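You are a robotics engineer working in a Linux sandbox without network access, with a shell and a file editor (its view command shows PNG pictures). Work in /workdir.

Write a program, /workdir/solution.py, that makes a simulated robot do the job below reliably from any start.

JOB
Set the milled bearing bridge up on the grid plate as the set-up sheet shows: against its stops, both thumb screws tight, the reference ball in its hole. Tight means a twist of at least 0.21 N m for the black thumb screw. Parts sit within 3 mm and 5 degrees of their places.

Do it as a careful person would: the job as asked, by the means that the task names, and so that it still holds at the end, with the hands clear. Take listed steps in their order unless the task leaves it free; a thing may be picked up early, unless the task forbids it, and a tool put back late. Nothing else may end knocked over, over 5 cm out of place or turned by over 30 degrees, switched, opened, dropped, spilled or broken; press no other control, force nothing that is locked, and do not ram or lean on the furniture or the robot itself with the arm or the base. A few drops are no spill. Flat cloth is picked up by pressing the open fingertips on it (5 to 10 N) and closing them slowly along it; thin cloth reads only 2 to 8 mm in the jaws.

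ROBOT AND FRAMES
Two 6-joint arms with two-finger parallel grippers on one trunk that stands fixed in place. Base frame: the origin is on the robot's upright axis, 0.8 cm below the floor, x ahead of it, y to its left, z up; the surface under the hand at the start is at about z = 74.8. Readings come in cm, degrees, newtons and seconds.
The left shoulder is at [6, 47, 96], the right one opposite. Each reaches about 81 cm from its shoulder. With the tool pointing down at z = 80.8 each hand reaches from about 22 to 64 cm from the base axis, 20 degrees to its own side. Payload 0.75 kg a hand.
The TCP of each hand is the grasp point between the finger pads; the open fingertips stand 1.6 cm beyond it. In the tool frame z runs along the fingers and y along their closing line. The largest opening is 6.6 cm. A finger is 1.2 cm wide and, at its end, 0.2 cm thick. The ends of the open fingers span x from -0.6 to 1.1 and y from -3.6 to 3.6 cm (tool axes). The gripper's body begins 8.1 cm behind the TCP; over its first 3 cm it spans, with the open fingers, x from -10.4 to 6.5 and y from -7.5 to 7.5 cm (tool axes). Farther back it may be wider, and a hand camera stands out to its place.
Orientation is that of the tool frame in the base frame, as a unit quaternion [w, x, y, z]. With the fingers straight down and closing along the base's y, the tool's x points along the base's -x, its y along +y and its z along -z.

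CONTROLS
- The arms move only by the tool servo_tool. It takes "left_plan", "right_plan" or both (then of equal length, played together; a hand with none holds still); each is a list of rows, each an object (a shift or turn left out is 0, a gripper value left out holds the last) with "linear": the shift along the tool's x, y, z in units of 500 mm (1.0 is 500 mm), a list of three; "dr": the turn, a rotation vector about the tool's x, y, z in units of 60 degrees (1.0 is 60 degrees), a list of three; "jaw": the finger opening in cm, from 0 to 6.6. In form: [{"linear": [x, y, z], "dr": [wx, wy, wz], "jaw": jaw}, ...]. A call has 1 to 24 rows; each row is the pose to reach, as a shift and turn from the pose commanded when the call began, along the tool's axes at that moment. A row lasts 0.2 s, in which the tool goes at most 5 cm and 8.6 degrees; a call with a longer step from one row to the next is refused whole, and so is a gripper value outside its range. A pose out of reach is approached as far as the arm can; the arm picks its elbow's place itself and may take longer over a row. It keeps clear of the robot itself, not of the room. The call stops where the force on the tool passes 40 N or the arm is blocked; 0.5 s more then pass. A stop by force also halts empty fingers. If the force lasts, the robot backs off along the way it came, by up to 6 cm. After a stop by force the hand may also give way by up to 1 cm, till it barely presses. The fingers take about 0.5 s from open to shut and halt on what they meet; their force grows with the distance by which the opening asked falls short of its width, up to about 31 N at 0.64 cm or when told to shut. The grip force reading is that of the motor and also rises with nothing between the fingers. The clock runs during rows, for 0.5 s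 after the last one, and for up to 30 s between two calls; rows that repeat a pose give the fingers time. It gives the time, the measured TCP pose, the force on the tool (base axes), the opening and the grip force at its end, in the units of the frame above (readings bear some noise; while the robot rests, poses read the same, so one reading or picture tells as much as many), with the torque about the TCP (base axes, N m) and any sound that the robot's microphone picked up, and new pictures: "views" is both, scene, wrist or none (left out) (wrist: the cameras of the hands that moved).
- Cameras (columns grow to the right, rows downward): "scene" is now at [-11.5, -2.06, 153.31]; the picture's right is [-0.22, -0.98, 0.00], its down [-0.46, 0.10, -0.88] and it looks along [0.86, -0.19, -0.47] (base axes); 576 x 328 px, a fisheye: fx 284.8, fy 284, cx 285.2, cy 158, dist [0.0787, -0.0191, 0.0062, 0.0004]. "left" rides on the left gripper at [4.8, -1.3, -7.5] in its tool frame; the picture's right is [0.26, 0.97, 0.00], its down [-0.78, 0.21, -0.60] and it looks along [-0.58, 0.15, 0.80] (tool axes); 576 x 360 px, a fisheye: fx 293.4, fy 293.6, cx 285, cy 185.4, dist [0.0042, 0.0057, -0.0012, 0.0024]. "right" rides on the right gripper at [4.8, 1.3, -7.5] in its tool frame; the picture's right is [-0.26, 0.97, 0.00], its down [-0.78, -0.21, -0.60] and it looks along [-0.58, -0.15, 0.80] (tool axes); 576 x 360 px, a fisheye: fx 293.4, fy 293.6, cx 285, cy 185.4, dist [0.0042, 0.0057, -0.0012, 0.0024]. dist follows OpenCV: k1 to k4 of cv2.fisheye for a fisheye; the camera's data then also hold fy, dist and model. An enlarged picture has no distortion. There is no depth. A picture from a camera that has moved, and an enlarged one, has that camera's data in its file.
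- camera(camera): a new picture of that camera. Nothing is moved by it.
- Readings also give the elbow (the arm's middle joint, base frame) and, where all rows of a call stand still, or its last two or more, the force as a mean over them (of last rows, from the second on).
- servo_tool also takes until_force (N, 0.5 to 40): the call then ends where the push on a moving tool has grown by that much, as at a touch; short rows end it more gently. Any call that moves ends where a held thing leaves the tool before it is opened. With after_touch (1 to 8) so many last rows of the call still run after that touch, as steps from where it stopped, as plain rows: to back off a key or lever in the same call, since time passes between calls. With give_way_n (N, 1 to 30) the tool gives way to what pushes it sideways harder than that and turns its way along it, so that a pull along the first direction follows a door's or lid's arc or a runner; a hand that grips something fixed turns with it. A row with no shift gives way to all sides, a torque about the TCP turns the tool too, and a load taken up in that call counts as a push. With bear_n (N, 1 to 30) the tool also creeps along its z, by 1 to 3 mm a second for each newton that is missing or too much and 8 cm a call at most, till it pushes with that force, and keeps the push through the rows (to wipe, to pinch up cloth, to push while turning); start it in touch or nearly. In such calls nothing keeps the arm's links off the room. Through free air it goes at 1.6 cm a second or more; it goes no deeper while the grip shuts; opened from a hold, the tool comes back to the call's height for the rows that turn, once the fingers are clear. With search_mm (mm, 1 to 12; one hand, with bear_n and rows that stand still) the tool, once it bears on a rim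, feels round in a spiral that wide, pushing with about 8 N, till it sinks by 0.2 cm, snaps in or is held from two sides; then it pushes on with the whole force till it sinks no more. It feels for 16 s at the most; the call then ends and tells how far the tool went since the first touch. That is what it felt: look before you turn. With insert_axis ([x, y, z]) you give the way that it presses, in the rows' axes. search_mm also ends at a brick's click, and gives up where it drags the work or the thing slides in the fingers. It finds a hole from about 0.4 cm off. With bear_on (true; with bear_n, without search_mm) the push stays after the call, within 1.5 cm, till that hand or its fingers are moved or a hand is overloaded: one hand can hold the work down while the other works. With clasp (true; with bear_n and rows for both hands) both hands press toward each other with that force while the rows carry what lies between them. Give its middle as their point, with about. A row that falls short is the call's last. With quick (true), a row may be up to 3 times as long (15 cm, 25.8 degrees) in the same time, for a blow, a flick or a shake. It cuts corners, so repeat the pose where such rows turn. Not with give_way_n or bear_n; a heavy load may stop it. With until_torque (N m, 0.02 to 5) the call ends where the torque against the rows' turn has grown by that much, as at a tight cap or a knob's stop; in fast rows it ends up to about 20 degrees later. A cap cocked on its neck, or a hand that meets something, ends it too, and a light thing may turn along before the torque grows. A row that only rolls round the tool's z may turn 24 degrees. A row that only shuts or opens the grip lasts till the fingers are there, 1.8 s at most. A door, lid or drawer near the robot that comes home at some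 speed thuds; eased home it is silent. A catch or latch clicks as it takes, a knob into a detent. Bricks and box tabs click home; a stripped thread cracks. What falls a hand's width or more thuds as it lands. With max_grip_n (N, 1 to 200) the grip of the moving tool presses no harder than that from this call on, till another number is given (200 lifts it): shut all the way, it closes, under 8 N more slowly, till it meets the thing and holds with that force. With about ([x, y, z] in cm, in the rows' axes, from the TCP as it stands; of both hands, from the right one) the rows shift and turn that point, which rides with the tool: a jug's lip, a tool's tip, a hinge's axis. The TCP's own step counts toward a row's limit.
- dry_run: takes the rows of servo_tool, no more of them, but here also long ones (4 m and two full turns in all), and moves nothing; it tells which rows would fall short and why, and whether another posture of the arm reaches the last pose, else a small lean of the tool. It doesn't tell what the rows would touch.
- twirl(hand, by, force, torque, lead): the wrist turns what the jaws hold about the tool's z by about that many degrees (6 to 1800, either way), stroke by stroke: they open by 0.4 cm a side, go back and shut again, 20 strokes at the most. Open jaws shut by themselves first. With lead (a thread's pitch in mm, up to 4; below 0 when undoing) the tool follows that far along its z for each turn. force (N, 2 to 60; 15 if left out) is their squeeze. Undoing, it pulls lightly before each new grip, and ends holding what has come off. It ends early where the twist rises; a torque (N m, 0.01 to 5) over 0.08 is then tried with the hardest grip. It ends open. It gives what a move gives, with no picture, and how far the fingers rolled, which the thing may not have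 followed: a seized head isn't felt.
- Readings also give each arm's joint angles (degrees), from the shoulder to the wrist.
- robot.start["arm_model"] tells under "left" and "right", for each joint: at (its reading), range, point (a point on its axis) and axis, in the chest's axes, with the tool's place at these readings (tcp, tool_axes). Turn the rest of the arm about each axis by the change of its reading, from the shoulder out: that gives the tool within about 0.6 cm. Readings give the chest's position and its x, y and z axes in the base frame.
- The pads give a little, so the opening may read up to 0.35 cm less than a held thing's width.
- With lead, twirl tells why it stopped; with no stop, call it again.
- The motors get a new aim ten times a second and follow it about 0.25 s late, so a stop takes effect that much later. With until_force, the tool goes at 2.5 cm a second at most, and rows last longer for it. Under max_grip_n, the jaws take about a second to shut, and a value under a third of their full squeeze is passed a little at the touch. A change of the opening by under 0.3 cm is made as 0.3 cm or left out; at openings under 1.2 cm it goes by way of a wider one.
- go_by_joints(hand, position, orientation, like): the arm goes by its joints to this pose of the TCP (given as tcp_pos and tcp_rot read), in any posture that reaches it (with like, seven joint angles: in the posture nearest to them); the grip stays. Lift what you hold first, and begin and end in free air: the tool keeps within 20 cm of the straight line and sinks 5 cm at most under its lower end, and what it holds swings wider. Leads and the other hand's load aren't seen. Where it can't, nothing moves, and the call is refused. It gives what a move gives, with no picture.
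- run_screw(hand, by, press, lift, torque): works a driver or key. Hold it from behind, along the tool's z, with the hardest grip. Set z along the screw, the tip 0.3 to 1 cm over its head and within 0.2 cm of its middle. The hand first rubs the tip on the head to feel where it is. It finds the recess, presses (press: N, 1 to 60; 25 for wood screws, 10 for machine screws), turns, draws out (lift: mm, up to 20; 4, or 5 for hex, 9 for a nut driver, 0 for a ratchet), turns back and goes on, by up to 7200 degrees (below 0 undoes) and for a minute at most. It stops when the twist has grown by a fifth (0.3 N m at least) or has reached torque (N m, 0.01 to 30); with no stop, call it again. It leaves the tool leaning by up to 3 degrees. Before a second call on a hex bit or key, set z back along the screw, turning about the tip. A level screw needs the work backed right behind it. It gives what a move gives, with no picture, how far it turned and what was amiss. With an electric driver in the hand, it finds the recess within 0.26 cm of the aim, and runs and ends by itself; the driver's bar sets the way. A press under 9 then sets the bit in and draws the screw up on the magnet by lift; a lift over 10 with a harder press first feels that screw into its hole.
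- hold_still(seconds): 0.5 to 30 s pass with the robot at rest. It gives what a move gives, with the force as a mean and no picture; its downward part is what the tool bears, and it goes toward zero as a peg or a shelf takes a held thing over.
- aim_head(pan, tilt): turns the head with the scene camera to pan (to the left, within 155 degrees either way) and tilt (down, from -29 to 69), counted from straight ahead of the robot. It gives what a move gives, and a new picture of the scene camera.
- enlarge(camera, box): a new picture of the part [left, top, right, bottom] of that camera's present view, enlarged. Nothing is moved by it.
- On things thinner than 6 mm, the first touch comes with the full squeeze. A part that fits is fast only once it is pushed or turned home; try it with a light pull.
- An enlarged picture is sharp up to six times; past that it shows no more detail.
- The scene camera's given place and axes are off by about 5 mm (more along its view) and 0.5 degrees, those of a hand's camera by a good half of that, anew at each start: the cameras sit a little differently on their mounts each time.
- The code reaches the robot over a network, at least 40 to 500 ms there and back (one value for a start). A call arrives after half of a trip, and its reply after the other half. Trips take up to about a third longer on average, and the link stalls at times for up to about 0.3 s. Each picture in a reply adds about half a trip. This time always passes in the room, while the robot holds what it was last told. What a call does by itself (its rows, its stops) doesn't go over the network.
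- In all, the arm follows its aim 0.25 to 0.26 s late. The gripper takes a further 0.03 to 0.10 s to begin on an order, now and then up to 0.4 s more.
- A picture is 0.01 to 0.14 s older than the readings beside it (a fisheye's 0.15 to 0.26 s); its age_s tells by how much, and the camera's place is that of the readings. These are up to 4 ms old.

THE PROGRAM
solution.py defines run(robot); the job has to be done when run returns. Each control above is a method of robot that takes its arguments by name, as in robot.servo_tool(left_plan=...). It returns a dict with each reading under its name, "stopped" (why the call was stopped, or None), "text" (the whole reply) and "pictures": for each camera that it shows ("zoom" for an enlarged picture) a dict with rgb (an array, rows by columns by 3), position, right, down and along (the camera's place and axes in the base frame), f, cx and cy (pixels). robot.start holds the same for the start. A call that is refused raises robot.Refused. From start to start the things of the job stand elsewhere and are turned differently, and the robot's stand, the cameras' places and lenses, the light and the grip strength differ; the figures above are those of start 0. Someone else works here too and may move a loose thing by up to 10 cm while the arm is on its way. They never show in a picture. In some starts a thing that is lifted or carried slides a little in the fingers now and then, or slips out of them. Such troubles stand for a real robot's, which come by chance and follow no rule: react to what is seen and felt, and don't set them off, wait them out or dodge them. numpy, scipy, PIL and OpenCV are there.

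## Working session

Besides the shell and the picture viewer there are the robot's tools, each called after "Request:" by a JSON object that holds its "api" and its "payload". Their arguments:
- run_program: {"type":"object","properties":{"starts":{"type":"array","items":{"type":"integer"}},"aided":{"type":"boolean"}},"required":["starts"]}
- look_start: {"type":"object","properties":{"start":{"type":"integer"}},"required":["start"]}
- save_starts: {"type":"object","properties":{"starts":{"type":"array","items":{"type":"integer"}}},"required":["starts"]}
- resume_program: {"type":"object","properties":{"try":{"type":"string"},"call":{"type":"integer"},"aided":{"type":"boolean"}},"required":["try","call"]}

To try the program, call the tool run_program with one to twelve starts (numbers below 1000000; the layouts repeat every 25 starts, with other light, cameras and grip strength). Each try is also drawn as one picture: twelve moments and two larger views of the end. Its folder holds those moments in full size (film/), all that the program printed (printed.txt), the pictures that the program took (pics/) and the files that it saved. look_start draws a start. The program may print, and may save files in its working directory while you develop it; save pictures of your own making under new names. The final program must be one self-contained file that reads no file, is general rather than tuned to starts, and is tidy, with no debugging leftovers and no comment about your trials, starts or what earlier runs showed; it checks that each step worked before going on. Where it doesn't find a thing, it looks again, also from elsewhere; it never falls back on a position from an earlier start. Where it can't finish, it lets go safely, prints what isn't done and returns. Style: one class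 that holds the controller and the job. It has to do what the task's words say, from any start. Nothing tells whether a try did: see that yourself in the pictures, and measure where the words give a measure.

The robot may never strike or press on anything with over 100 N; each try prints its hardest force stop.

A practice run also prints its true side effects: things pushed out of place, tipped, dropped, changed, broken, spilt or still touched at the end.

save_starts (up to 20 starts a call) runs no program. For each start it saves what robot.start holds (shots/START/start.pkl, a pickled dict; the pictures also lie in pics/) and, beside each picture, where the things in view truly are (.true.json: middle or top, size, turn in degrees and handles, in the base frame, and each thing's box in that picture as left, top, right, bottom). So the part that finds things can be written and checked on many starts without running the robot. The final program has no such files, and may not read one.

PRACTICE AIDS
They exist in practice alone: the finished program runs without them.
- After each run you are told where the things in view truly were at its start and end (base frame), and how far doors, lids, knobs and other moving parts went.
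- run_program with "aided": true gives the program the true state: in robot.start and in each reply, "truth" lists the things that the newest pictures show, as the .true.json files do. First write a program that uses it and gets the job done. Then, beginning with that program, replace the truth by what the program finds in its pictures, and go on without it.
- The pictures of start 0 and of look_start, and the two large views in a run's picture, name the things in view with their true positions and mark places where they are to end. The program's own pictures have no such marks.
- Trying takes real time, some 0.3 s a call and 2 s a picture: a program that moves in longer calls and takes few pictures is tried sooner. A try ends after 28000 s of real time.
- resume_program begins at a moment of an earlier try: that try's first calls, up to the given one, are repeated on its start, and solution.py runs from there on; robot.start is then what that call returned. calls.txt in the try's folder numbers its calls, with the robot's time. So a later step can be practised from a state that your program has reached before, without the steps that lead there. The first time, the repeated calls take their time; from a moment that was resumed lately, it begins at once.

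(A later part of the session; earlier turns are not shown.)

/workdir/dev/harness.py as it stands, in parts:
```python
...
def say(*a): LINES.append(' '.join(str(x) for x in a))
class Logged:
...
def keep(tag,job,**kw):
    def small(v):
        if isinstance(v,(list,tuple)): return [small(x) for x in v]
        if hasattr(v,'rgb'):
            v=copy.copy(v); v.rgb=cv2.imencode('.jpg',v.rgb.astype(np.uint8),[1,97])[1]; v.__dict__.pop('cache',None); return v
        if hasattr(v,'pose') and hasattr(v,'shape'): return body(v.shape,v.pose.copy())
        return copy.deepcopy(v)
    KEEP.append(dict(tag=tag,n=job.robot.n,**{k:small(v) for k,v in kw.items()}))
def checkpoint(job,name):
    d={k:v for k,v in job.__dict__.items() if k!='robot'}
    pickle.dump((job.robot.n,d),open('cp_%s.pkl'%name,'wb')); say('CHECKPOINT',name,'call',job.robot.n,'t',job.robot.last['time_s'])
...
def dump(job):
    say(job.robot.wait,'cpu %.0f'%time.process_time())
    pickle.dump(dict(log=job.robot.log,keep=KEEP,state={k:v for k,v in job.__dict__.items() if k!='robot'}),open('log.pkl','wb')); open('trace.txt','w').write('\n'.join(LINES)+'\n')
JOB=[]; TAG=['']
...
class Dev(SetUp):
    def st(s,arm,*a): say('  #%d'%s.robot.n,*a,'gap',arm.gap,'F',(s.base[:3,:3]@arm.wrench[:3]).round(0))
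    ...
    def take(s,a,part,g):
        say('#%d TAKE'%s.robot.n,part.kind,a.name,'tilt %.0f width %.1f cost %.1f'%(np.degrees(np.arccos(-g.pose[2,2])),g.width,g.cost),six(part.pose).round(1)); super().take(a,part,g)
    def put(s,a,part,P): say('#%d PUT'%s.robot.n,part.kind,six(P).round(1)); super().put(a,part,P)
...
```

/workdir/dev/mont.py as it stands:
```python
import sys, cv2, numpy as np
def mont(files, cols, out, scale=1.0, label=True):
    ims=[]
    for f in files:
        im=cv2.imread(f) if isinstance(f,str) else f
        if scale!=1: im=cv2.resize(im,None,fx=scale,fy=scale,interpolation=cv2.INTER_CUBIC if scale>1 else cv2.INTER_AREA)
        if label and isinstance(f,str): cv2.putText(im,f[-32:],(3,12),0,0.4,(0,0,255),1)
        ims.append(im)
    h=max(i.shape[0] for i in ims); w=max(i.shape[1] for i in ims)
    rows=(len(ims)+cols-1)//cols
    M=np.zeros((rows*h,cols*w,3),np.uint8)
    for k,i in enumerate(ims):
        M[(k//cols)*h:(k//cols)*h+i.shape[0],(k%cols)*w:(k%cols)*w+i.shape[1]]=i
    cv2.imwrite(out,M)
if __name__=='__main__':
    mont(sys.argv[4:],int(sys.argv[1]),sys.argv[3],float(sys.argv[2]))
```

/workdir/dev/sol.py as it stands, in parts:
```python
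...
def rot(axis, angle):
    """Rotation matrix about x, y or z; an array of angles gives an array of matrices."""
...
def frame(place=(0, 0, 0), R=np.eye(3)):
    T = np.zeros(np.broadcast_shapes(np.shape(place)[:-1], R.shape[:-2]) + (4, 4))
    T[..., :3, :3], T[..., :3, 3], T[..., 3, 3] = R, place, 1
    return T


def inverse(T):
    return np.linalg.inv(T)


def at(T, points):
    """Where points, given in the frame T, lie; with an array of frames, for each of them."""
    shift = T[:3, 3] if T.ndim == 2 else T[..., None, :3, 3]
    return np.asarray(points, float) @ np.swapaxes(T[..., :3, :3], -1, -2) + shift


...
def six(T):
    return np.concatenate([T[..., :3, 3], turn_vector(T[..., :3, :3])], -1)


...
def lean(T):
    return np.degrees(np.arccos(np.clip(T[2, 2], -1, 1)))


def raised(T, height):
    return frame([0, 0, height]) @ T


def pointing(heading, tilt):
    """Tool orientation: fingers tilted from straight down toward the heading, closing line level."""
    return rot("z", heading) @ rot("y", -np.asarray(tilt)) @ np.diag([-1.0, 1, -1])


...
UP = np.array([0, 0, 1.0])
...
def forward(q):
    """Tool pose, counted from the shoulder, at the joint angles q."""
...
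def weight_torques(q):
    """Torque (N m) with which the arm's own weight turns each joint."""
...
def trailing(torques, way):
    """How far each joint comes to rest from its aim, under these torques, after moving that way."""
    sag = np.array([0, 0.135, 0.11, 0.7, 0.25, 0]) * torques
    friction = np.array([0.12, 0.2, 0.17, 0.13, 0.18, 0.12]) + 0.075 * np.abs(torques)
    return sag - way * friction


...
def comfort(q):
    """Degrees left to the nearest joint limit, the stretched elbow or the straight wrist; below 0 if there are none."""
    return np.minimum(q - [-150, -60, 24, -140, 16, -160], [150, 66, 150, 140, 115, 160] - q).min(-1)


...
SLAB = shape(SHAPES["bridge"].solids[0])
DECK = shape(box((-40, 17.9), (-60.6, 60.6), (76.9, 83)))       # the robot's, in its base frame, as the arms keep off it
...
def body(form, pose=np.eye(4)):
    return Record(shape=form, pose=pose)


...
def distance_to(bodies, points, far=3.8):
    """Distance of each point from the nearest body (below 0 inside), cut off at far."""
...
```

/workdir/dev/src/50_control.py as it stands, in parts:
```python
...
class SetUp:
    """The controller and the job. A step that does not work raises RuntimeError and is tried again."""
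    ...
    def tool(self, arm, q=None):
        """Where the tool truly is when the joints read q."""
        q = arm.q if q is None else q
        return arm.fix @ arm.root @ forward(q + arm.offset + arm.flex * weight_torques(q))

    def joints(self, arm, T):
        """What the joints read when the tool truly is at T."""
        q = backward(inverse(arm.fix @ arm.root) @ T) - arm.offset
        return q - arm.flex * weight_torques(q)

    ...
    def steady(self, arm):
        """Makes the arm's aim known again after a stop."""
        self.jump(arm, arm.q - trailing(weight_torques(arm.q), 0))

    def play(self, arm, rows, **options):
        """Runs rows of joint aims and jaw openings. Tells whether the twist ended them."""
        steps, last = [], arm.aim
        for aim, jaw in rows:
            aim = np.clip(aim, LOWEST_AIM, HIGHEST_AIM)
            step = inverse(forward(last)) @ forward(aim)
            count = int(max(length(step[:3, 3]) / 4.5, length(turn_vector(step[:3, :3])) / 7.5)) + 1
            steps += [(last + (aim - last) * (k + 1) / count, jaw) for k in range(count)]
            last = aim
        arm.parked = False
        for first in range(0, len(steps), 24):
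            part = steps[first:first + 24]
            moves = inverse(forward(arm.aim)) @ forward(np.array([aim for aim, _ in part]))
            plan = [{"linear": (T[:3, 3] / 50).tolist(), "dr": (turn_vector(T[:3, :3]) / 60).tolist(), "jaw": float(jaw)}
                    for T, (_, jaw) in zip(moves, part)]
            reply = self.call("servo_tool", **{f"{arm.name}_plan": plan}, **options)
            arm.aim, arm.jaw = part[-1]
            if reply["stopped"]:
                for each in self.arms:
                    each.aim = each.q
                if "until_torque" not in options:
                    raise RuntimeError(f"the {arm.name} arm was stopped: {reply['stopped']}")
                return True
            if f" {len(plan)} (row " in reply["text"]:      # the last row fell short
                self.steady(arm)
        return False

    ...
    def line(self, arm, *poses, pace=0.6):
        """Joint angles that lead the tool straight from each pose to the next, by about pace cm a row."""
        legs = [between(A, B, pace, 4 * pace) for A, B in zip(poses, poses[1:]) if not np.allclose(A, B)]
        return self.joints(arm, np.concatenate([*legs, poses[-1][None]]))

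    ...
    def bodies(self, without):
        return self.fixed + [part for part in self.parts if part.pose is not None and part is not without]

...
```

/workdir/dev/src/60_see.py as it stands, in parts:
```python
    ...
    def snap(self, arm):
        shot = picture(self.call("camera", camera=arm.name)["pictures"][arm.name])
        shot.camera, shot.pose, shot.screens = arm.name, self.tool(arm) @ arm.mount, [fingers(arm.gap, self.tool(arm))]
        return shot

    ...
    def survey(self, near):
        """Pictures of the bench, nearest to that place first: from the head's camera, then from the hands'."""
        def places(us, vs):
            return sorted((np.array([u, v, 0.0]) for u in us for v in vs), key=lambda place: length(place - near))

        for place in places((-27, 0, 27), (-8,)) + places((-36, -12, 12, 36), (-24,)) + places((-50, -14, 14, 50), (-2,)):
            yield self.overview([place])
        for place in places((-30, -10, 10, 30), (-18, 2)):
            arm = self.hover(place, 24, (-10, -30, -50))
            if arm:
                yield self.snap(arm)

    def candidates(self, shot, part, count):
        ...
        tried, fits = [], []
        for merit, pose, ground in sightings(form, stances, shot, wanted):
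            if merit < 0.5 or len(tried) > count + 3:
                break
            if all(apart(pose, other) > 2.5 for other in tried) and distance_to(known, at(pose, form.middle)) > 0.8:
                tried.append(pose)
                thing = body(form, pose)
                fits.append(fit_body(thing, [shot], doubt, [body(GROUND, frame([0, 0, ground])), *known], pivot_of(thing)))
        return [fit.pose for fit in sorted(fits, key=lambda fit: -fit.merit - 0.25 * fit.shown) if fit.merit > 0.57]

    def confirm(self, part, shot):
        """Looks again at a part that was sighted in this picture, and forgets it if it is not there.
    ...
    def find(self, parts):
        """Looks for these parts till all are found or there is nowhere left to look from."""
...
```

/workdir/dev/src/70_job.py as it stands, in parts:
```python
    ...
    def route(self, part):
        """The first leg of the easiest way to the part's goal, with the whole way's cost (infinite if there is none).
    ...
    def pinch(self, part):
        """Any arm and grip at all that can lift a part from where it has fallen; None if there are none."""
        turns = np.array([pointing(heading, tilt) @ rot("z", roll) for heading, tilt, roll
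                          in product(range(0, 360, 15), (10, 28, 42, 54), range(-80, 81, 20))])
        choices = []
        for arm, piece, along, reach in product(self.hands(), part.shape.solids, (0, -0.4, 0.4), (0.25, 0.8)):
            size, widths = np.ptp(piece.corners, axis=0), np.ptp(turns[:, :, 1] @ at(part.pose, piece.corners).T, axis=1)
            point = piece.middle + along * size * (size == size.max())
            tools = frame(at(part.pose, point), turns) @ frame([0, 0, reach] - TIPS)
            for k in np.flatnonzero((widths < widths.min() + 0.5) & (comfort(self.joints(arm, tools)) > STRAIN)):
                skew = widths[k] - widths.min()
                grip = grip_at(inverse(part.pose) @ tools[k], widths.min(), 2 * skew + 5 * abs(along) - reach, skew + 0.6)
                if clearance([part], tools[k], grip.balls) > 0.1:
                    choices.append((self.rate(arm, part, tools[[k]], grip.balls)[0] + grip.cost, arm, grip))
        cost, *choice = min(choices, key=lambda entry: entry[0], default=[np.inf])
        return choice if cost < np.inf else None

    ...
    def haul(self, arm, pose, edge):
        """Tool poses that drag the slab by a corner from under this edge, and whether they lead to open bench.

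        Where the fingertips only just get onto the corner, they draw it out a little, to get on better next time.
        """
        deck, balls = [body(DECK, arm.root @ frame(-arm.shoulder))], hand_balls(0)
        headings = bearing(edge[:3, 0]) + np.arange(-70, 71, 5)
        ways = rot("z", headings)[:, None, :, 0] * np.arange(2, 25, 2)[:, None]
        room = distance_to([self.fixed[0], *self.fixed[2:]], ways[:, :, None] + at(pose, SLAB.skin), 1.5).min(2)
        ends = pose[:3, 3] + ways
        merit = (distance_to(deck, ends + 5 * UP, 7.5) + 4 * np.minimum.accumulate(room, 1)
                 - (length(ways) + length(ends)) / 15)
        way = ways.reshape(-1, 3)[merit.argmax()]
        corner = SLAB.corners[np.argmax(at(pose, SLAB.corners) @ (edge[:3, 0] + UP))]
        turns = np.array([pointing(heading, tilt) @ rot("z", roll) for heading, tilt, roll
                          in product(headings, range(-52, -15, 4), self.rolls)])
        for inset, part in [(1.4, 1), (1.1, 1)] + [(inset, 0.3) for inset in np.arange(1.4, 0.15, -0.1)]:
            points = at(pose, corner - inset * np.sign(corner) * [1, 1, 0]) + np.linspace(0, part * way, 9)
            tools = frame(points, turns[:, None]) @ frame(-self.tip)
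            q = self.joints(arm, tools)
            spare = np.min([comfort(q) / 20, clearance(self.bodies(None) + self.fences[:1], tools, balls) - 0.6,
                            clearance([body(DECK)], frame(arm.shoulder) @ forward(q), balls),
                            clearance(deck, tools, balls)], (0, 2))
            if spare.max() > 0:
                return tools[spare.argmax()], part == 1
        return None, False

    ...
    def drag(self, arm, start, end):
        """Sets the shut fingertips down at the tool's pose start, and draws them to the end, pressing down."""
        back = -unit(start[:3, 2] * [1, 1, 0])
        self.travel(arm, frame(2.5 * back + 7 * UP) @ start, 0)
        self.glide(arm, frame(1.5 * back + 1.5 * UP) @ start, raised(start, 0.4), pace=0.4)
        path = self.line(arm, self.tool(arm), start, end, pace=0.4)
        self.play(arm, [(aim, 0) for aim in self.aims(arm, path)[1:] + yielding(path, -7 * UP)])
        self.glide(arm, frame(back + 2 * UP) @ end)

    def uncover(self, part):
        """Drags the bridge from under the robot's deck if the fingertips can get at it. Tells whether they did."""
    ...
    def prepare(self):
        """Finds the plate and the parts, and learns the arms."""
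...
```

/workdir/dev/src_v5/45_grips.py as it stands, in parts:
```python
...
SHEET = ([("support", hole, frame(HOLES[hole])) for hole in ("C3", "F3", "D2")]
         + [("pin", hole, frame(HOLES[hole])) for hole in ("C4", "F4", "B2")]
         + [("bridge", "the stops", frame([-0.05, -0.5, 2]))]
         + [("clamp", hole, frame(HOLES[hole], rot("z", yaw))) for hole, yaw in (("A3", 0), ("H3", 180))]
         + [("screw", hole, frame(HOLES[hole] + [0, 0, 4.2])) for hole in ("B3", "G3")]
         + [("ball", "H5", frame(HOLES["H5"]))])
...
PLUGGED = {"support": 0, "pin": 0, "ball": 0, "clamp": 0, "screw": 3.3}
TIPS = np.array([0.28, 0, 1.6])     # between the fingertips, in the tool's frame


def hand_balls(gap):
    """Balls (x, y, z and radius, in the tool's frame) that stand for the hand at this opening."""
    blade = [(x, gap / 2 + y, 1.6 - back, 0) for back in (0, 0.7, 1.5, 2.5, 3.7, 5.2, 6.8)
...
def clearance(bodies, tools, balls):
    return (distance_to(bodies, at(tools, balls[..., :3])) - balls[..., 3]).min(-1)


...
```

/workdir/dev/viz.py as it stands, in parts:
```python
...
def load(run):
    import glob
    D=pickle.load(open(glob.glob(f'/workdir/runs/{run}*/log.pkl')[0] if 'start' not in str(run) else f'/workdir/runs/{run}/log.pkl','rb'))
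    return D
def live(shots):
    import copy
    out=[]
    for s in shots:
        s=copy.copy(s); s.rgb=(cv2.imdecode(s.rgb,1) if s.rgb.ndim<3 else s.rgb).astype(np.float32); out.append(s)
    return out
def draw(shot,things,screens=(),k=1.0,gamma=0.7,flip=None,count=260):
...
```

```bash
cd /workdir && cat dev/ed.py; cat > /tmp/p1.py <<'E'
import re
def sub(f,a,b):
    s=open(f).read(); assert s.count(a)==1,(f,a,s.count(a)); open(f,'w').write(s.replace(a,b))
sub('dev/src/50_control.py','''            if f" {len(plan)} (row " in reply["text"]:      # the last row fell short
                self.steady(arm)
''','''            if "out of reach" in reply["text"]:
                self.steady(arm)
''')
sub('dev/src/45_grips.py','''in the tool's frame


def hand_balls''','''in the tool's frame
HEEL = np.array([-0.22, 0, 1.6])    # the corner of the pads with which shut, tilted fingers touch a top


def hand_balls''')
sub('dev/src/70_job.py','''        turns = np.array([pointing(heading, tilt) @ rot("z", roll) for heading, tilt, roll
                          in product(headings, range(-52, -15, 4), self.rolls)])
''','''        turns = np.array([pointing(heading, tilt) for heading in headings for tilt in range(-48, -19, 2)])
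''')
sub('dev/src/70_job.py','frame(-self.tip)','frame(-HEEL)')
sub('dev/src/70_job.py','''            spare = np.min([comfort(q) / 20, clearance(self.bodies(None) + self.fences[:1], tools, balls) - 0.6,
                            clearance([body(DECK)], frame(arm.shoulder) @ forward(q), balls),
                            clearance(deck, tools, balls)], (0, 2))
''','''            aims = arm.root @ forward(q - trailing(weight_torques(q), 0))
            spare = np.min([comfort(q) / 20, clearance(self.bodies(None) + self.fences[:1], tools, balls) - 0.6,
                            clearance(deck, aims, balls), clearance(deck, tools, balls)], (0, 2))
''')
sub('dev/src/70_job.py','''        self.glide(arm, frame(1.5 * back + 1.5 * UP) @ start, raised(start, 0.4), pace=0.4)
        path = self.line(arm, self.tool(arm), start, end, pace=0.4)
''','''        self.glide(arm, frame(1.5 * back + 1.8 * UP) @ start, start, pace=0.3)
        path = self.line(arm, start, end, pace=0.3)
''')
sub('dev/src/60_see.py','''        for place in places((-30, -10, 10, 30), (-18, 2)):''','''        for place in [near * [1, 1, 0], *places((-30, -10, 10, 30), (-18, 2))]:''')
sub('dev/src/60_see.py','''        return [fit.pose for fit in sorted(fits, key=lambda fit: -fit.merit - 0.25 * fit.shown) if fit.merit > 0.57]
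''','''        return [fit.pose for fit in sorted(fits, key=lambda fit: -fit.merit - 0.25 * fit.shown)
                if fit.merit > 0.57 and (lost or distance_to(self.fixed[:1], at(fit.pose, form.skin)).min() > -0.7)]
''')
E
python3 /tmp/p1.py
cat > dev/e15.py <<'E'
_peeping=peeping
def peeping(shot,edge,obstacles):
    t=time.process_time(); pose=_peeping(shot,edge,obstacles); job=JOB[0]; keep('peek',job,shots=[shot],pose=pose,edge=edge)
    say('#%d PEEK'%job.robot.n,'%.0fs'%(time.process_time()-t),None if pose is None else (six(pose)[[0,1,5]],at(inverse(edge)@pose,SLAB.corners)[:,0].max().round(1)),truth(job)); job.peeked=pose; return pose
def truth(job): return [(x['centre'],x['yaw']) for x in job.robot.last.get('truth',[]) if 'bridge' in x['name']]
_drag=SetUp.drag
def drag(s,arm,a,b):
    g=s.glide; D=frame(arm.shoulder)@inverse(arm.root); inset=lambda T:[6.83,2.87,1.2]-np.abs(at(inverse(s.peeked)@T,HEEL))
    say('  DRAG',at(D@a,HEEL),at(D@b,HEEL),'tilt %.0f'%(180-lean(a)),s.joints(arm,a).round(0),'inset',inset(a))
    def glide(*p,**k):
        if len(p)==2: s.st(arm,'end',s.tool(arm)[:3,3]-b[:3,3]); keep('end',s,shots=[s.snap(arm)]); say(truth(s))
        g(*p,**k)
        if len(p)==3: s.st(arm,'on',inset(s.tool(arm))); keep('on',s,shots=[s.snap(arm)])
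    s.glide=glide
    try: _drag(s,arm,a,b)
    finally: del s.glide
Dev.drag=drag
def run(robot):
    job=Dev(Logged(robot)); JOB.append(job)
    try:
        job.prepare(); checkpoint(job,'p'); p=job.parts[6]; p.goal=SHEET[6][2]; say('bridge',None if p.pose is None else six(p.pose))
        if job.uncover(p):
            say('last',six(p.last)); job.find([p]); say('pose',six(p.pose),truth(job),'route',job.route(p).cost)
    except Exception: print(traceback.format_exc()[-600:])
    dump(job)
E
bash dev/build.sh dev/e15.py
```

```text
def sub(f,a,b,n=1):
    p='/workdir/dev/src/'+f+'.py' if '/' not in f else '/workdir/'+f; s=open(p).read(); assert s.count(a)==n,(f,s.count(a),a[:70]); open(p,'w').write(s.replace(a,b))
def cut(f,a,z,b):
    "replace from a up to (not including) z"
    p='/workdir/dev/src/'+f+'.py' if '/' not in f else '/workdir/'+f; s=open(p).read(); assert s.count(a)==1,(f,s.count(a),a[:70]); i=s.index(a); j=len(s) if z is None else s.index(z,i+1); open(p,'w').write(s[:i]+b+s[j:])
```

Request:
{"api": "run_program", "payload": {"starts": [5,41,502,574], "aided": true}}

```text
start 5: the program ran to its end; ended at 302 s after 98 calls; force stops 0; side effects: none; picture: runs/044_start5/film.png
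truly, at the start (base frame, cm): blue support middle [57.2, -13.1, 76.6], turned -125.0 degrees; red stop pin middle [54.8, -16.6, 77.5], turned -125.0 degrees; blue support middle [52.4, -20.0, 76.6], turned -125.0 degrees; red stop pin middle [61.1, -15.9, 77.5], turned -125.0 degrees; blue support middle [58.7, -19.3, 76.6], turned -125.0 degrees; red stop pin middle [56.3, -22.8, 77.5], turned -125.0 degrees; reference ball middle [53.9, -26.2, 78.5], turned -125.0 degrees; yellow clamp middle [27.0, -62.1, 77.7], turned -125.0 degrees; black thumb screw middle [20.4, -71.4, 78.5], turned -125.0 degrees; black thumb screw middle [24.8, -74.5, 78.5], turned -125.0 degrees; leaflet middle [42.6, -81.5, 87.6], turned -128.0 degrees
truly, at the end (base frame, cm): reference ball middle [53.9, -26.2, 78.5], turned -125.0 degrees; milled bearing bridge middle [12.1, -53.7, 75.9], turned -132.0 degrees; yellow clamp middle [27.0, -62.1, 77.7], turned -125.0 degrees; yellow clamp middle [31.4, -65.3, 77.7], turned -125.0 degrees; black thumb screw middle [20.4, -71.4, 78.5], turned -125.0 degrees; black thumb screw middle [24.8, -74.5, 78.5], turned -125.0 degrees

start 41: the program ran to its end; ended at 528 s after 147 calls; force stops 0; side effects: none; picture: runs/044_start41/film.png
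truly, at the start (base frame, cm): blue support middle [55.5, -10.6, 76.6], turned -124.0 degrees; red stop pin middle [53.2, -14.1, 77.6], turned -124.0 degrees; blue support middle [50.9, -17.6, 76.6], turned -124.0 degrees; red stop pin middle [59.5, -13.3, 77.6], turned -124.0 degrees; blue support middle [57.2, -16.8, 76.6], turned -124.0 degrees; red stop pin middle [54.8, -20.3, 77.6], turned -124.0 degrees; reference ball middle [52.5, -23.8, 78.6], turned -124.0 degrees; yellow clamp middle [26.7, -60.5, 77.7], turned -124.0 degrees; black thumb screw middle [20.5, -69.9, 78.5], turned -124.0 degrees; black thumb screw middle [24.9, -72.9, 78.5], turned -124.0 degrees
truly, at the end (base frame, cm): blue support middle [55.5, -10.6, 76.6], turned -124.0 degrees; blue support middle [50.9, -17.6, 76.6], turned -124.0 degrees; red stop pin middle [59.5, -13.3, 77.6], turned -124.0 degrees; red stop pin middle [54.8, -20.3, 77.6], turned -124.0 degrees; reference ball middle [52.5, -23.8, 78.6], turned -124.0 degrees; yellow clamp middle [26.7, -60.5, 77.7], turned -124.0 degrees; black thumb screw middle [20.5, -69.9, 78.5], turned -124.0 degrees; black thumb screw middle [24.9, -72.9, 78.5], turned -124.0 degrees
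Traceback (most recent call last):
  File "solution.py", line 1738, in run
    say('last',six(p.last)); job.find([p]); say('pose',six(p.pose),truth(job),'route',job.route(p).cost)
                                                       ~~~^^^^^^^^
  File "solution.py", line 57, in six
    return np.concatenate([T[..., :3, 3], turn_vector(T[..., :3, :3])], -1)
                           ~^^^^^^^^^^^^
TypeError: 'NoneType' object is not subscriptable

start 502: the program ran to its end; ended at 434 s after 115 calls; force stops 0; side effects: none; picture: runs/044_start502/film.png
truly, at the start (base frame, cm): blue support middle [55.6, -14.3, 76.3], turned -127.0 degrees; red stop pin middle [53.1, -17.6, 77.3], turned -127.0 degrees; reference ball middle [51.8, -27.2, 78.3], turned -127.0 degrees; yellow clamp middle [23.6, -62.2, 77.4], turned -127.0 degrees; yellow clamp middle [27.9, -65.5, 77.4], turned -127.0 degrees; black thumb screw middle [16.8, -71.2, 78.2], turned -127.0 degrees; black thumb screw middle [21.0, -74.5, 78.2], turned -127.0 degrees; leaflet middle [42.9, -76.0, 87.3], turned -126.0 degrees
truly, at the end (base frame, cm): blue support middle [55.6, -14.3, 76.3], turned -127.0 degrees; red stop pin middle [53.1, -17.6, 77.3], turned -127.0 degrees; blue support middle [50.5, -21.0, 76.3], turned -127.0 degrees; red stop pin middle [59.4, -17.2, 77.3], turned -127.0 degrees; blue support middle [56.9, -20.5, 76.3], turned -127.0 degrees; red stop pin middle [54.3, -23.9, 77.3], turned -127.0 degrees; reference ball middle [51.8, -27.2, 78.3], turned -127.0 degrees; yellow clamp middle [23.6, -62.2, 77.4], turned -127.0 degrees; yellow clamp middle [27.9, -65.5, 77.4], turned -127.0 degrees; black thumb screw middle [16.8, -71.2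, 78.2], turned -127.0 degrees; black thumb screw middle [21.0, -74.5, 78.2], turned -127.0 degrees; set-up sheet middle [73.3, -39.7, 87.3], turned -113.0 degrees
Traceback (most recent call last):
  File "solution.py", line 1738, in run
    say('last',six(p.last)); job.find([p]); say('pose',six(p.pose),truth(job),'route',job.route(p).cost)
                                                       ~~~^^^^^^^^
  File "solution.py", line 57, in six
    return np.concatenate([T[..., :3, 3], turn_vector(T[..., :3, :3])], -1)
                           ~^^^^^^^^^^^^
TypeError: 'NoneType' object is not subscriptable

start 574: the program ran to its end; ended at 186 s after 63 calls; force stops 0; side effects: none; picture: runs/044_start574/film.png
truly, at the start (base frame, cm): red stop pin middle [54.2, -15.7, 77.3], turned -126.0 degrees; reference ball middle [53.0, -25.3, 78.3], turned -126.0 degrees; yellow clamp middle [25.5, -60.8, 77.4], turned -126.0 degrees; yellow clamp middle [29.8, -64.0, 77.4], turned -126.0 degrees; black thumb screw middle [18.7, -69.9, 78.2], turned -126.0 degrees; black thumb screw middle [23.1, -73.1, 78.2], turned -126.0 degrees; leaflet middle [45.5, -76.6, 87.3], turned -139.0 degrees
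truly, at the end (base frame, cm): blue support middle [56.7, -12.4, 76.3], turned -126.0 degrees; red stop pin middle [54.2, -15.7, 77.3], turned -126.0 degrees; blue support middle [51.7, -19.1, 76.3], turned -126.0 degrees; red stop pin middle [60.5, -15.2, 77.3], turned -126.0 degrees; blue support middle [58.0, -18.6, 76.3], turned -126.0 degrees; red stop pin middle [55.5, -22.0, 77.3], turned -126.0 degrees; reference ball middle [53.0, -25.3, 78.3], turned -126.0 degrees; milled bearing bridge middle [26.6, -36.0, 75.6], turned -122.0 degrees; yellow clamp middle [25.5, -60.8, 77.4], turned -126.0 degrees; yellow clamp middle [29.8, -64.0, 77.4], turned -126.0 degrees; black thumb screw middle [23.1, -73.1, 78.2], turned -126.0 degrees; set-up sheet middle [68.5, -35.2, 87.3], turned -122.0 degrees; leaflet middle [45.5, -76.6, 87.3], turned -139.0 degrees
```

```bash
cd /workdir && cp dev/final_031.py solution.py; for s in 5 41 502 574; do echo "=== $s"; grep -v "found scene [spcr]\|found scene ball\|grid\|fit\[" runs/044_start$s/trace.txt | cut -c1-220; done; cat dev/pk.py | head -20; cat dev/viz.py
```

```text
=== 5
  #36 found right screw 0s [35.   0.3  3.4  0.   0.   0.9] [35.   5.7  3.4  0.   0.   1. ]
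  #49 found right bridge 3s [-30.6   6.3  -2.    0.    0.   94.2] [-30.3   3.5  -2.1   0.    0.   94.2]
CHECKPOINT p call 49 t 124.1
bridge [-30.6    6.28  -2.05   0.     0.    94.2 ]
#52 PEEK 7s (array([ 25.58, -16.75, 172.83]), np.float64(1.4)) [([12.1, -53.7, 75.9], -132.0)]
  DRAG [ 18.45 -50.79  75.24] [ 22.31 -46.2   75.25] tilt 36 [ -7.  21. 142.  -9.  53.  -5.] inset [ 0.6  0.6 -0. ]
   !!#55 servo_tool None ["right hand out of reach, approached as far as the arm can: row 1 (row 1: the arm would meet the robot's body; short by 0.4 cm and 0.0 degrees)"]
  #56 on [-0.1  -0.04 -1.04] gap 0.0 F [-2.  3. -3.]
  #58 end [ 0.    0.05 -0.3 ] gap 0.0 F [ 1. -1. -1.]
[([12.1, -53.7, 75.9], -132.0)]
#62 PEEK 7s (array([ 25.61, -16.73, 172.83]), np.float64(1.4)) [([12.1, -53.7, 75.9], -132.0)]
  DRAG [ 18.45 -50.83  75.24] [ 22.31 -46.23  75.25] tilt 36 [ -7.  21. 142.  -9.  53.  -5.] inset [ 0.6  0.6 -0. ]
   !!#65 servo_tool None ["right hand out of reach, approached as far as the arm can: row 1 (row 1: the arm would meet the robot's body; short by 0.4 cm and 0.0 degrees)"]
  #66 on [-0.06 -0.05 -1.05] gap 0.0 F [-1.  2. -4.]
  #68 end [ 0.01  0.01 -0.26] gap 0.0 F [ 3. -4. -2.]
[([12.1, -53.7, 75.9], -132.0)]
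#72 PEEK 7s (array([ 20.96, -20.21, -99.17]), np.float64(1.4)) [([12.1, -53.7, 75.9], -132.0)]
  DRAG [ 18.45 -50.83  75.24] [ 22.69 -45.77  75.25] tilt 36 [ -7.  21. 142.  -9.  53.  -5.] inset [ 0.6  0.6 -0. ]
   !!#75 servo_tool None ["right hand out of reach, approached as far as the arm can: row 1 (row 1: the arm would meet the robot's body; short by 0.4 cm and 0.0 degrees)"]
  #76 on [-0.07 -0.13 -1.07] gap 0.0 F [-2.  1. -2.]
  #78 end [ 0.    0.03 -0.28] gap 0.0 F [ 3. -3. -0.]
[([12.1, -53.7, 75.9], -132.0)]
#82 PEEK 7s (array([ 25.63, -16.72, 172.83]), np.float64(1.4)) [([12.1, -53.7, 75.9], -132.0)]
  DRAG [ 18.45 -50.85  75.24] [ 22.31 -46.25  75.25] tilt 36 [ -7.  21. 142.  -9.  53.  -5.] inset [ 0.6  0.6 -0. ]
   !!#85 servo_tool None ["right hand out of reach, approached as far as the arm can: row 2 (row 2: the arm would meet the robot's body; short by 0.5 cm and 0.0 degrees)"]
  #86 on [-0.1  -0.05 -1.06] gap 0.0 F [-1.  2. -2.]
   !!#88 servo_tool None ["right hand out of reach, approached as far as the arm can: row 1 (row 1: the arm would meet the robot's body; short by 0.4 cm and 0.0 degrees)"]
  #89 end [ 5.54 -0.13  0.16] gap 0.0 F [-2.  3. -0.]
[([12.1, -53.7, 75.9], -132.0)]
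#93 PEEK 6s None [([12.1, -53.7, 75.9], -132.0)]
#96 PEEK 7s (array([ 25.52, -16.98, 174.83]), np.float64(0.2)) [([12.1, -53.7, 75.9], -132.0)]
#98 PEEK 7s None [([12.1, -53.7, 75.9], -132.0)]
{'go_by_joints': [8, 14.8], 'aim_head': [2, 6.4], 'enlarge': [20, 35.1], 'servo_tool': [47, 308.3], 'camera': [21, 19.3]} cpu 125
=== 41
  #35 found right screw 0s [35.1  0.4  3.4  0.   0.   0. ] [35.   5.8  3.4  0.   0.   0.5]
  #45 found right bridge 2s [55.   1.4 -2.   0.   0.   0.4]
CHECKPOINT p call 45 t 111.3
bridge [55.    1.4  -2.05  0.    0.    0.45]
#47 PEEK 7s (array([ 23.04, -18.67, -76.75]), np.float64(1.0)) [([13.7, -54.6, 75.9], -110.0)]
  DRAG [ 18.13 -49.76  75.37] [ 22.26 -43.86  75.39] tilt 36 [ -7.  21. 142.  -4.  53.  -1.] inset [ 0.6  0.6 -0. ]
   !!#50 servo_tool None ["right hand out of reach, approached as far as the arm can: row 3 (row 3: the arm would meet the robot's body; short by 0.4 cm and 0.0 degrees)"]
  #51 on [ 0.05  0.41 -0.53] gap 0.0 F [-2.  2. -0.]
  #54 end [ 0.01  0.03 -0.28] gap 0.0 F [ 2. -3. -0.]
[([13.7, -54.6, 75.9], -110.0)]
#58 PEEK 7s (array([ 23.45, -18.34, -72.75]), np.float64(1.0)) [([13.7, -54.6, 75.9], -110.0)]
  DRAG [ 18.16 -49.82  75.37] [ 22.29 -43.93  75.39] tilt 34 [ -7.  19. 144.  -4.  51.  -1.] inset [ 0.6  0.6 -0. ]
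   !!#61 servo_tool None ["right hand out of reach, approached as far as the arm can: row 4 (row 4: the arm would meet the robot's body; short by 0.4 cm and 0.0 degrees)"]
  #62 on [ 0.12  0.48 -0.33] gap 0.0 F [ 0. -1.  0.]
  #65 end [ 0.03 -0.04 -0.3 ] gap 0.0 F [ 2. -3. -0.]
[([13.7, -54.6, 75.9], -110.0)]
#69 PEEK 7s (array([ 23.1 , -18.63, -76.75]), np.float64(1.0)) [([13.7, -54.6, 75.9], -110.0)]
  DRAG [ 18.   -49.89  75.37] [ 22.13 -44.    75.39] tilt 38 [ -7.  22. 141.  -4.  55.  -1.] inset [ 0.7  0.7 -0. ]
   !!#72 servo_tool None ["right hand out of reach, approached as far as the arm can: row 1 (row 1: the arm would meet the robot's body; short by 0.4 cm and 0.0 degrees)"]
  #73 on [-0.24  0.38 -1.06] gap 0.0 F [-1.  2. -1.]
  #76 end [ 0.13  0.   -0.32] gap 0.0 F [ 4. -5. -1.]
[([13.7, -54.6, 75.9], -110.0)]
#80 PEEK 7s (array([  25.95,  -13.91, -168.75]), np.float64(1.2)) [([13.7, -54.6, 75.9], -110.0)]
  DRAG [ 18.06 -49.99  75.37] [ 21.66 -43.75  75.39] tilt 36 [ -8.  21. 142.  -5.  53.  -1.] inset [ 0.8  0.8 -0. ]
   !!#83 servo_tool None ["right hand out of reach, approached as far as the arm can: row 1 (row 1: the arm would meet the robot's body; short by 0.4 cm and 0.0 degrees)"]
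  #84 on [ 0.44 -0.13 -1.01] gap 0.0 F [-2.  3. -2.]
  #87 end [ 0.04  0.02 -0.24] gap 0.0 F [ 3. -3. -0.]
[([13.7, -54.6, 75.9], -110.0)]
#91 PEEK 6s None [([13.7, -54.6, 75.9], -110.0)]
#94 PEEK 6s (array([  26.33,  -13.77, -166.75]), np.float64(2.0)) [([13.7, -54.6, 75.9], -110.0)]
  DRAG [ 13.31 -60.81  75.35] [ 12.09 -74.75  75.31] tilt 46 [-86.  29. 134.  20.  62.   9.] inset [1.4 1.4 0. ]
  #97 on [ 1.23  1.28 -0.03] gap 0.0 F [ 6.  3. -2.]
  #101 end [ 0.01 -0.16 -0.57] gap 0.0 F [ 5.  3. -4.]
[([13.7, -54.6, 75.9], -110.0)]
last [  38.66   -7.15   -2.05   -0.      0.   -166.75]
  #111 found scene bridge 3s [ -4.7  -9.3   2.1 -10.    1.5   1.4]
  #118 found scene bridge 2s [-27.6  -6.3   1.8  -7.4  -1.3  -1.1]
   !!#133 servo_tool None ["right hand out of reach, approached as far as the arm can: row 12 (row 12: the arm would meet the robot's body; short by 0.4 cm and 1.0 degrees)"]
  #145 found right bridge 12s [-73.9   4.7  -1.7 -14.  -17.6  79.3]
{'go_by_joints': [13, 29.5], 'aim_head': [2, 6.2], 'enlarge': [31, 109.3], 'servo_tool': [70, 500.6], 'camera': [31, 28.0]} cpu 273
=== 502
  #36 found right screw 0s [34.9  5.7  3.4  0.   0.   0.9] [34.9  0.3  3.4  0.   0.   0.5]
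   !!#51 servo_tool None ["right hand out of reach, approached as far as the arm can: row 12 (row 12: the arm would meet the robot's body; short by 0.3 cm and 1.0 degrees)"]
CHECKPOINT p call 53 t 141.4
bridge None
#56 PEEK 7s None [([8.2, -55.9, 75.7], -94.0)]
#58 PEEK 7s None [([8.2, -55.9, 75.7], -94.0)]
#61 PEEK 7s (array([  28.32,  -15.58, -146.87]), np.float64(2.8)) [([8.2, -55.9, 75.7], -94.0)]
  DRAG [ 10.45 -61.91  75.27] [ 10.45 -73.91  75.27] tilt 46 [-102.   29.  137.   24.   62.    9.] inset [1.4 1.4 0. ]
  #64 on [1.26 1.43 0.03] gap 0.0 F [ 2.  0. -1.]
  #67 end [-0.01 -0.28 -0.49] gap 0.0 F [-5. -2.  2.]
[([8.2, -55.9, 75.7], -94.0)]
last [  37.89   -8.34   -2.05   -0.      0.   -146.87]
  #77 found scene bridge 3s [ -5.9 -10.2   1.6 -29.    3.8   4.7] [-6.  -8.4  2.  23.5  8.9  4.1]
  #92 found right bridge 9s [ 35.    3.9   0.    1.2  -1.5 -90.1]
   !!#95 servo_tool None ["right hand out of reach, approached as far as the arm can: row 11 (row 11: the arm would meet the robot's body; short by 0.6 cm and 1.0 degrees)"]
  #103 found right bridge 15s [  20.7    8.8    2.    -4.7    7.  -140.1] [20.7  8.8  2.   6.4  1.2 39.5]
{'go_by_joints': [8, 6.8], 'aim_head': [2, 3.2], 'enlarge': [32, 54.3], 'servo_tool': [48, 143.8], 'camera': [25, 24.0]} cpu 229
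=== 574
  #35 found right screw 0s [34.9  0.3  3.4  0.   0.   0.3] [35.   5.7  3.4  0.   0.   0.3]
  #45 found right bridge 2s [60.   2.  -2.1  0.   0.   1.4] [ 19.6   7.4  -2.1   0.    0.  146.6]
CHECKPOINT p call 45 t 117.8
bridge [60.    1.98 -2.05  0.    0.    1.44]
#47 PEEK 7s (array([ 18.11, -19.29, -89.83]), np.float64(2.0)) [([13.9, -50.1, 75.6], -127.0)]
  DRAG [ 17.94 -46.26  75.19] [ 30.8  -30.94  75.17] tilt 40 [  2.  25. 140.  -2.  55.   6.] inset [1.4 1.4 0. ]
  #50 on [ 1.24  1.32 -0.01] gap 0.0 F [-2.  5.  2.]
  #54 end [ 0.57  0.08 -0.03] gap 0.0 F [ 1.  3. 12.]
[([26.5, -36.1, 75.6], -122.0)]
last [ -1.84 -17.96  -2.05   0.    -0.   -89.83]
  #60 found scene bridge 9s [  3.1 -13.4  -2.3  -0.4  -0.    4.3] [  3.1 -13.4  -2.2  -0.2  -2.3   2.7]
pose [  3.16 -13.54  -2.17  -0.38  -0.23   4.29] [([26.6, -36.0, 75.6], -122.0)] route 4.022857142857143
{'go_by_joints': [5, 5.3], 'aim_head': [2, 3.0], 'enlarge': [15, 18.5], 'servo_tool': [27, 75.6], 'camera': [14, 13.8]} cpu 62
from viz import *
DECK = shape(box((-40, 17.9), (-60.6, 60.6), (76.9, 83)))
SLAB = shape(SHAPES['bridge'].solids[0])
def peeping(form, shot, edge, wanted):
    found = [(0, None)]
    shifts = np.arange(-3, 3, 0.2)[:, None, None] * edge[:3, 1]
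    for yaw, out, along in product(range(0, 180, 5), np.arange(0.3, 8, 0.25), (-6, 0, 6)):
        pose = edge @ frame([out - (form.corners @ rot("z", yaw)[0]).max(), along, 0], rot("z", yaw))
        line = trace(body(form, pose), shot, [])
        if len(line.spots) >= 20:
            merit = (agreement(line, pixels(shot, line.points + shifts), 0.1 * line.scale) - 0.5) * len(line.spots)
            if merit.max() > found[-1][0]:
                pose = frame(shifts[merit.argmax(), 0]) @ pose
                found += [(merit.max(), pose)] * wanted(pose)
    return found[-1]
def one(a):
    r,i,z=a
    D=load(r); S=D['state']; a=S['arms'][1]; deck=body(DECK,a.root@frame(-a.shoulder)); k=D['keep'][i]
    x,y,h=((17.9,-38,0),(17.9,-52,0),(14,-60.6,-90),(2,-60.6,-90))[i]
    e=deck.pose@frame([x,y,75],rot('z',h)); edge=frame([*e[:2,3],BENCH],rot('z',bearing(e[:3,0])))
import sol, pickle, time, sys
from sol import *
from mont import mont
np.set_printoptions(suppress=True,linewidth=200,precision=3)
def load(run):
    import glob
    D=pickle.load(open(glob.glob(f'/workdir/runs/{run}*/log.pkl')[0] if 'start' not in str(run) else f'/workdir/runs/{run}/log.pkl','rb'))
    return D
def live(shots):
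    import copy
    out=[]
    for s in shots:
        s=copy.copy(s); s.rgb=(cv2.imdecode(s.rgb,1) if s.rgb.ndim<3 else s.rgb).astype(np.float32); out.append(s)
    return out
def draw(shot,things,screens=(),k=1.0,gamma=0.7,flip=None,count=260):
    im=(255*(shot.rgb[...,::-1]/255.)**gamma).astype(np.uint8)
    im=cv2.resize(im,None,fx=k,fy=k,interpolation=cv2.INTER_CUBIC)
    for t in things:
        line=trace(t,shot,[s for s in screens if s is not t],count)
        if len(line.spots)==0: continue
        o,f=edge_offsets(line,2)
        for p,g in zip(line.spots,f&(abs(o)<1.5*(0.4+0.008*line.scale))):
            cv2.circle(im,tuple((((p+.5)*k-.5)*16).astype(int).tolist()),14,(0,255,0) if g else (255,0,255),-1,cv2.LINE_AA,4)
    if flip or (flip is None and shot.camera!='scene'): im=im[::-1,::-1].copy()
    return im
```

```bash
cd /workdir/dev && cat mont.py | head -12; cat > /tmp/v1.py <<'E'
import sys; sys.path.insert(0,'/workdir/dev')
from viz import *
ims=[]
for r,idx in (('044_start41',-1),('044_start502',-1),('044_start574',-1),('043_start502',-1)):
    D=load(r); K=D['keep']; on=[i for i,k in enumerate(K) if k['tag']=='on'][idx]; pk=[k for k in K[:on] if k['tag']=='peek'][-1]
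    s=live(K[on]['shots'])[0]; im=draw(s,[body(SLAB,pk['pose'])],k=2.0,flip=False); ims.append(im[100:620,250:900])
    n=K[on]['n']
    for l in D['log']:
        if n-2<=l['n']<=n+4 and l['name']=='servo_tool': print(r,l['n'],len(l['kw']['right_plan']),l['r']['time_s'],l['r']['right_tcp_pos'],l['r']['right_wrist_force'])
cv2.imwrite('/tmp/a.png',np.vstack([np.hstack(ims[:2]),np.hstack(ims[2:])]))
E
python3 /tmp/v1.py
```

```text
import sys, cv2, numpy as np
def mont(files, cols, out, scale=1.0, label=True):
    ims=[]
    for f in files:
        im=cv2.imread(f) if isinstance(f,str) else f
        if scale!=1: im=cv2.resize(im,None,fx=scale,fy=scale,interpolation=cv2.INTER_CUBIC if scale>1 else cv2.INTER_AREA)
        if label and isinstance(f,str): cv2.putText(im,f[-32:],(3,12),0,0.4,(0,0,255),1)
        ims.append(im)
    h=max(i.shape[0] for i in ims); w=max(i.shape[1] for i in ims)
    rows=(len(ims)+cols-1)//cols
    M=np.zeros((rows*h,cols*w,3),np.uint8)
    for k,i in enumerate(ims):
044_start41 96 24 286.4 [12.7, -62.74, 77.82] [-1.0, -3.8, 4.7]
044_start41 97 6 288.3 [13.06, -62.03, 76.81] [-0.2, -6.5, -2.3]
044_start41 99 24 293.9 [12.17, -68.79, 76.3] [-0.6, 8.5, 4.7]
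044_start41 100 24 299.3 [11.52, -75.67, 76.29] [0.0, 10.3, 5.1]
044_start41 101 1 300.1 [11.52, -75.7, 76.26] [0.3, -5.8, -3.6]
044_start502 63 24 197.2 [9.46, -63.13, 78.77] [-1.6, -3.4, 4.6]
044_start502 64 7 199.4 [10.25, -62.29, 77.37] [-1.1, -1.5, -1.0]
044_start502 66 24 205.3 [9.88, -69.55, 77.0] [0.1, 7.1, 4.4]
044_start502 67 18 209.6 [9.88, -73.86, 76.88] [1.4, 5.7, 1.6]
044_start502 69 8 212.3 [9.46, -74.68, 79.29] [-0.1, 0.4, -4.5]
044_start574 49 24 142.8 [20.17, -47.24, 77.44] [3.2, 0.9, 3.9]
044_start574 50 6 144.6 [19.31, -47.18, 76.43] [5.0, -0.8, 2.1]
044_start574 52 24 150.4 [22.31, -43.18, 76.38] [-10.4, -5.7, 14.8]
044_start574 53 24 155.9 [29.02, -35.45, 76.27] [-11.7, -7.4, 19.8]
044_start574 54 21 160.8 [31.76, -32.28, 76.24] [2.1, -2.9, 11.9]
043_start502 61 23 194.3 [9.04, -63.95, 84.5] [-0.4, -1.8, -0.3]
043_start502 62 24 199.9 [10.76, -62.21, 77.83] [-0.3, -1.7, -1.0]
043_start502 64 24 205.8 [10.43, -70.32, 77.34] [0.5, 12.4, 12.2]
043_start502 65 12 208.9 [10.42, -73.5, 77.33] [0.1, 9.1, 11.6]
043_start502 67 8 211.6 [9.85, -74.61, 79.39] [0.7, -2.0, -3.2]
```

View /tmp/a.png

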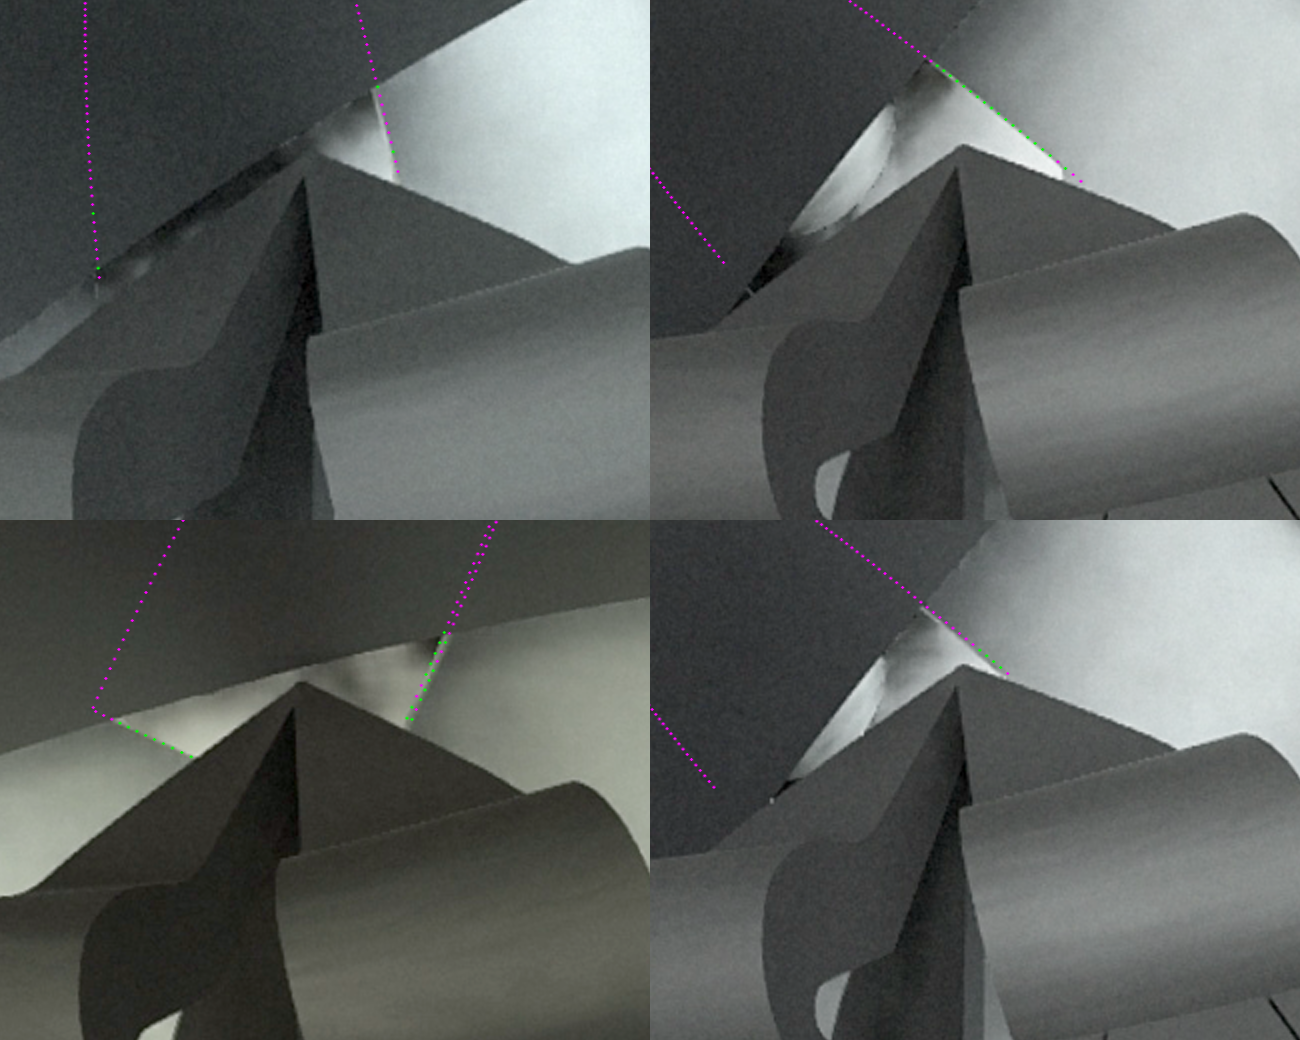

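```bash
cd /workdir/dev && cat dr.py | head -40; grep -l dry_run e*.py; ls ../runs | head -80 | tr '\n' ' '
```

```text
# compact story of each drop
import sys,re,glob
for f in sorted(glob.glob('runs/%s/trace.txt'%sys.argv[1])):
    on=False; out=[]; last=None
    for l in open(f):
        l=re.sub(r'np.float64|array|RuntimeError: ','',l.strip()); l=re.sub(r'\s+',' ',l).replace('[ ','[').replace(' ]',']')
        if 'DROP' in l or 'left the tool' in l and 'TROUBLE' in l: on=True; out.append('\n'+f.split('/')[1][9:]+' '+l[:45]); continue
        if not on:
            if 'TROUBLE' in l: out.append('\n'+f.split('/')[1][9:]+' -- '+l[:80])
            continue
        s=None
        if l.startswith('TRUE'): s='T'+' '.join(x for x in re.findall(r'\(\((\[.*?\]\), .*?)\)',l) if not re.search(r'\), [0-4]\.0,',x)).replace(',','').replace(')','')
        elif 'confirm' in l: s='c'+l[-4:].lstrip('0')
        elif 'TAKE' in l: m=re.search(r'TAKE \w+ (\w)\w+ tilt (\d+).*(\[.*\])',l); s='%s TAKE%s%s%s'%(l.split()[0],m[1].upper(),m[2],'('+' '.join(m[3][1:-1].split()[:3])+')')
        elif 'PUT' in l: s='PUT('+' '.join(l.split('[')[1].split()[:3])+')'
        elif 'TROUBLE' in l and 'dropped' not in l: s='!'+l.split('TROUBLE ')[1][4:34]
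        elif 'LAY' in l: s='LAY'
        elif l.startswith(('CHECKPOINT','FAILED')): s=l[:4]; on=False
        if s and s!=last: out.append(s); last=s
    print(*[x[:int(sys.argv[2]) if len(sys.argv)>2 else 600] for x in ' '.join(out).split('\n') if x],sep='\n')
e11.py
e13.py
003_start1 004_start14 005_start1 006_start1 007_start1 008_start1 008_start2 008_start4 008_start9 009_start11 009_start14 009_start20 009_start5 010_start1 011_start1 012_start1 013_start1 014_start1 015_start1 016_start1 017_start100 017_start103 017_start106 017_start107 017_start111 017_start112 017_start113 017_start115 017_start118 017_start119 019_start1 020_start1 021_start1 022_start1 023_start1 024_start0 024_start15 024_start2 024_start3 024_start4 024_start6 024_start8 024_start9 025_start0 025_start10 025_start112 025_start12 025_start15 025_start25 025_start3 025_start6 026_start11 026_start12 026_start13 026_start16 026_start17 026_start18 026_start19 026_start21 026_start22 026_start7 027_start20 027_start29 027_start5 028_start11 028_start200 028_start201 028_start202 028_start203 028_start204 028_start205 028_start206 028_start207 028_start34 029_start11 029_start203 029_start208 029_start209 029_start210 029_start211 
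```

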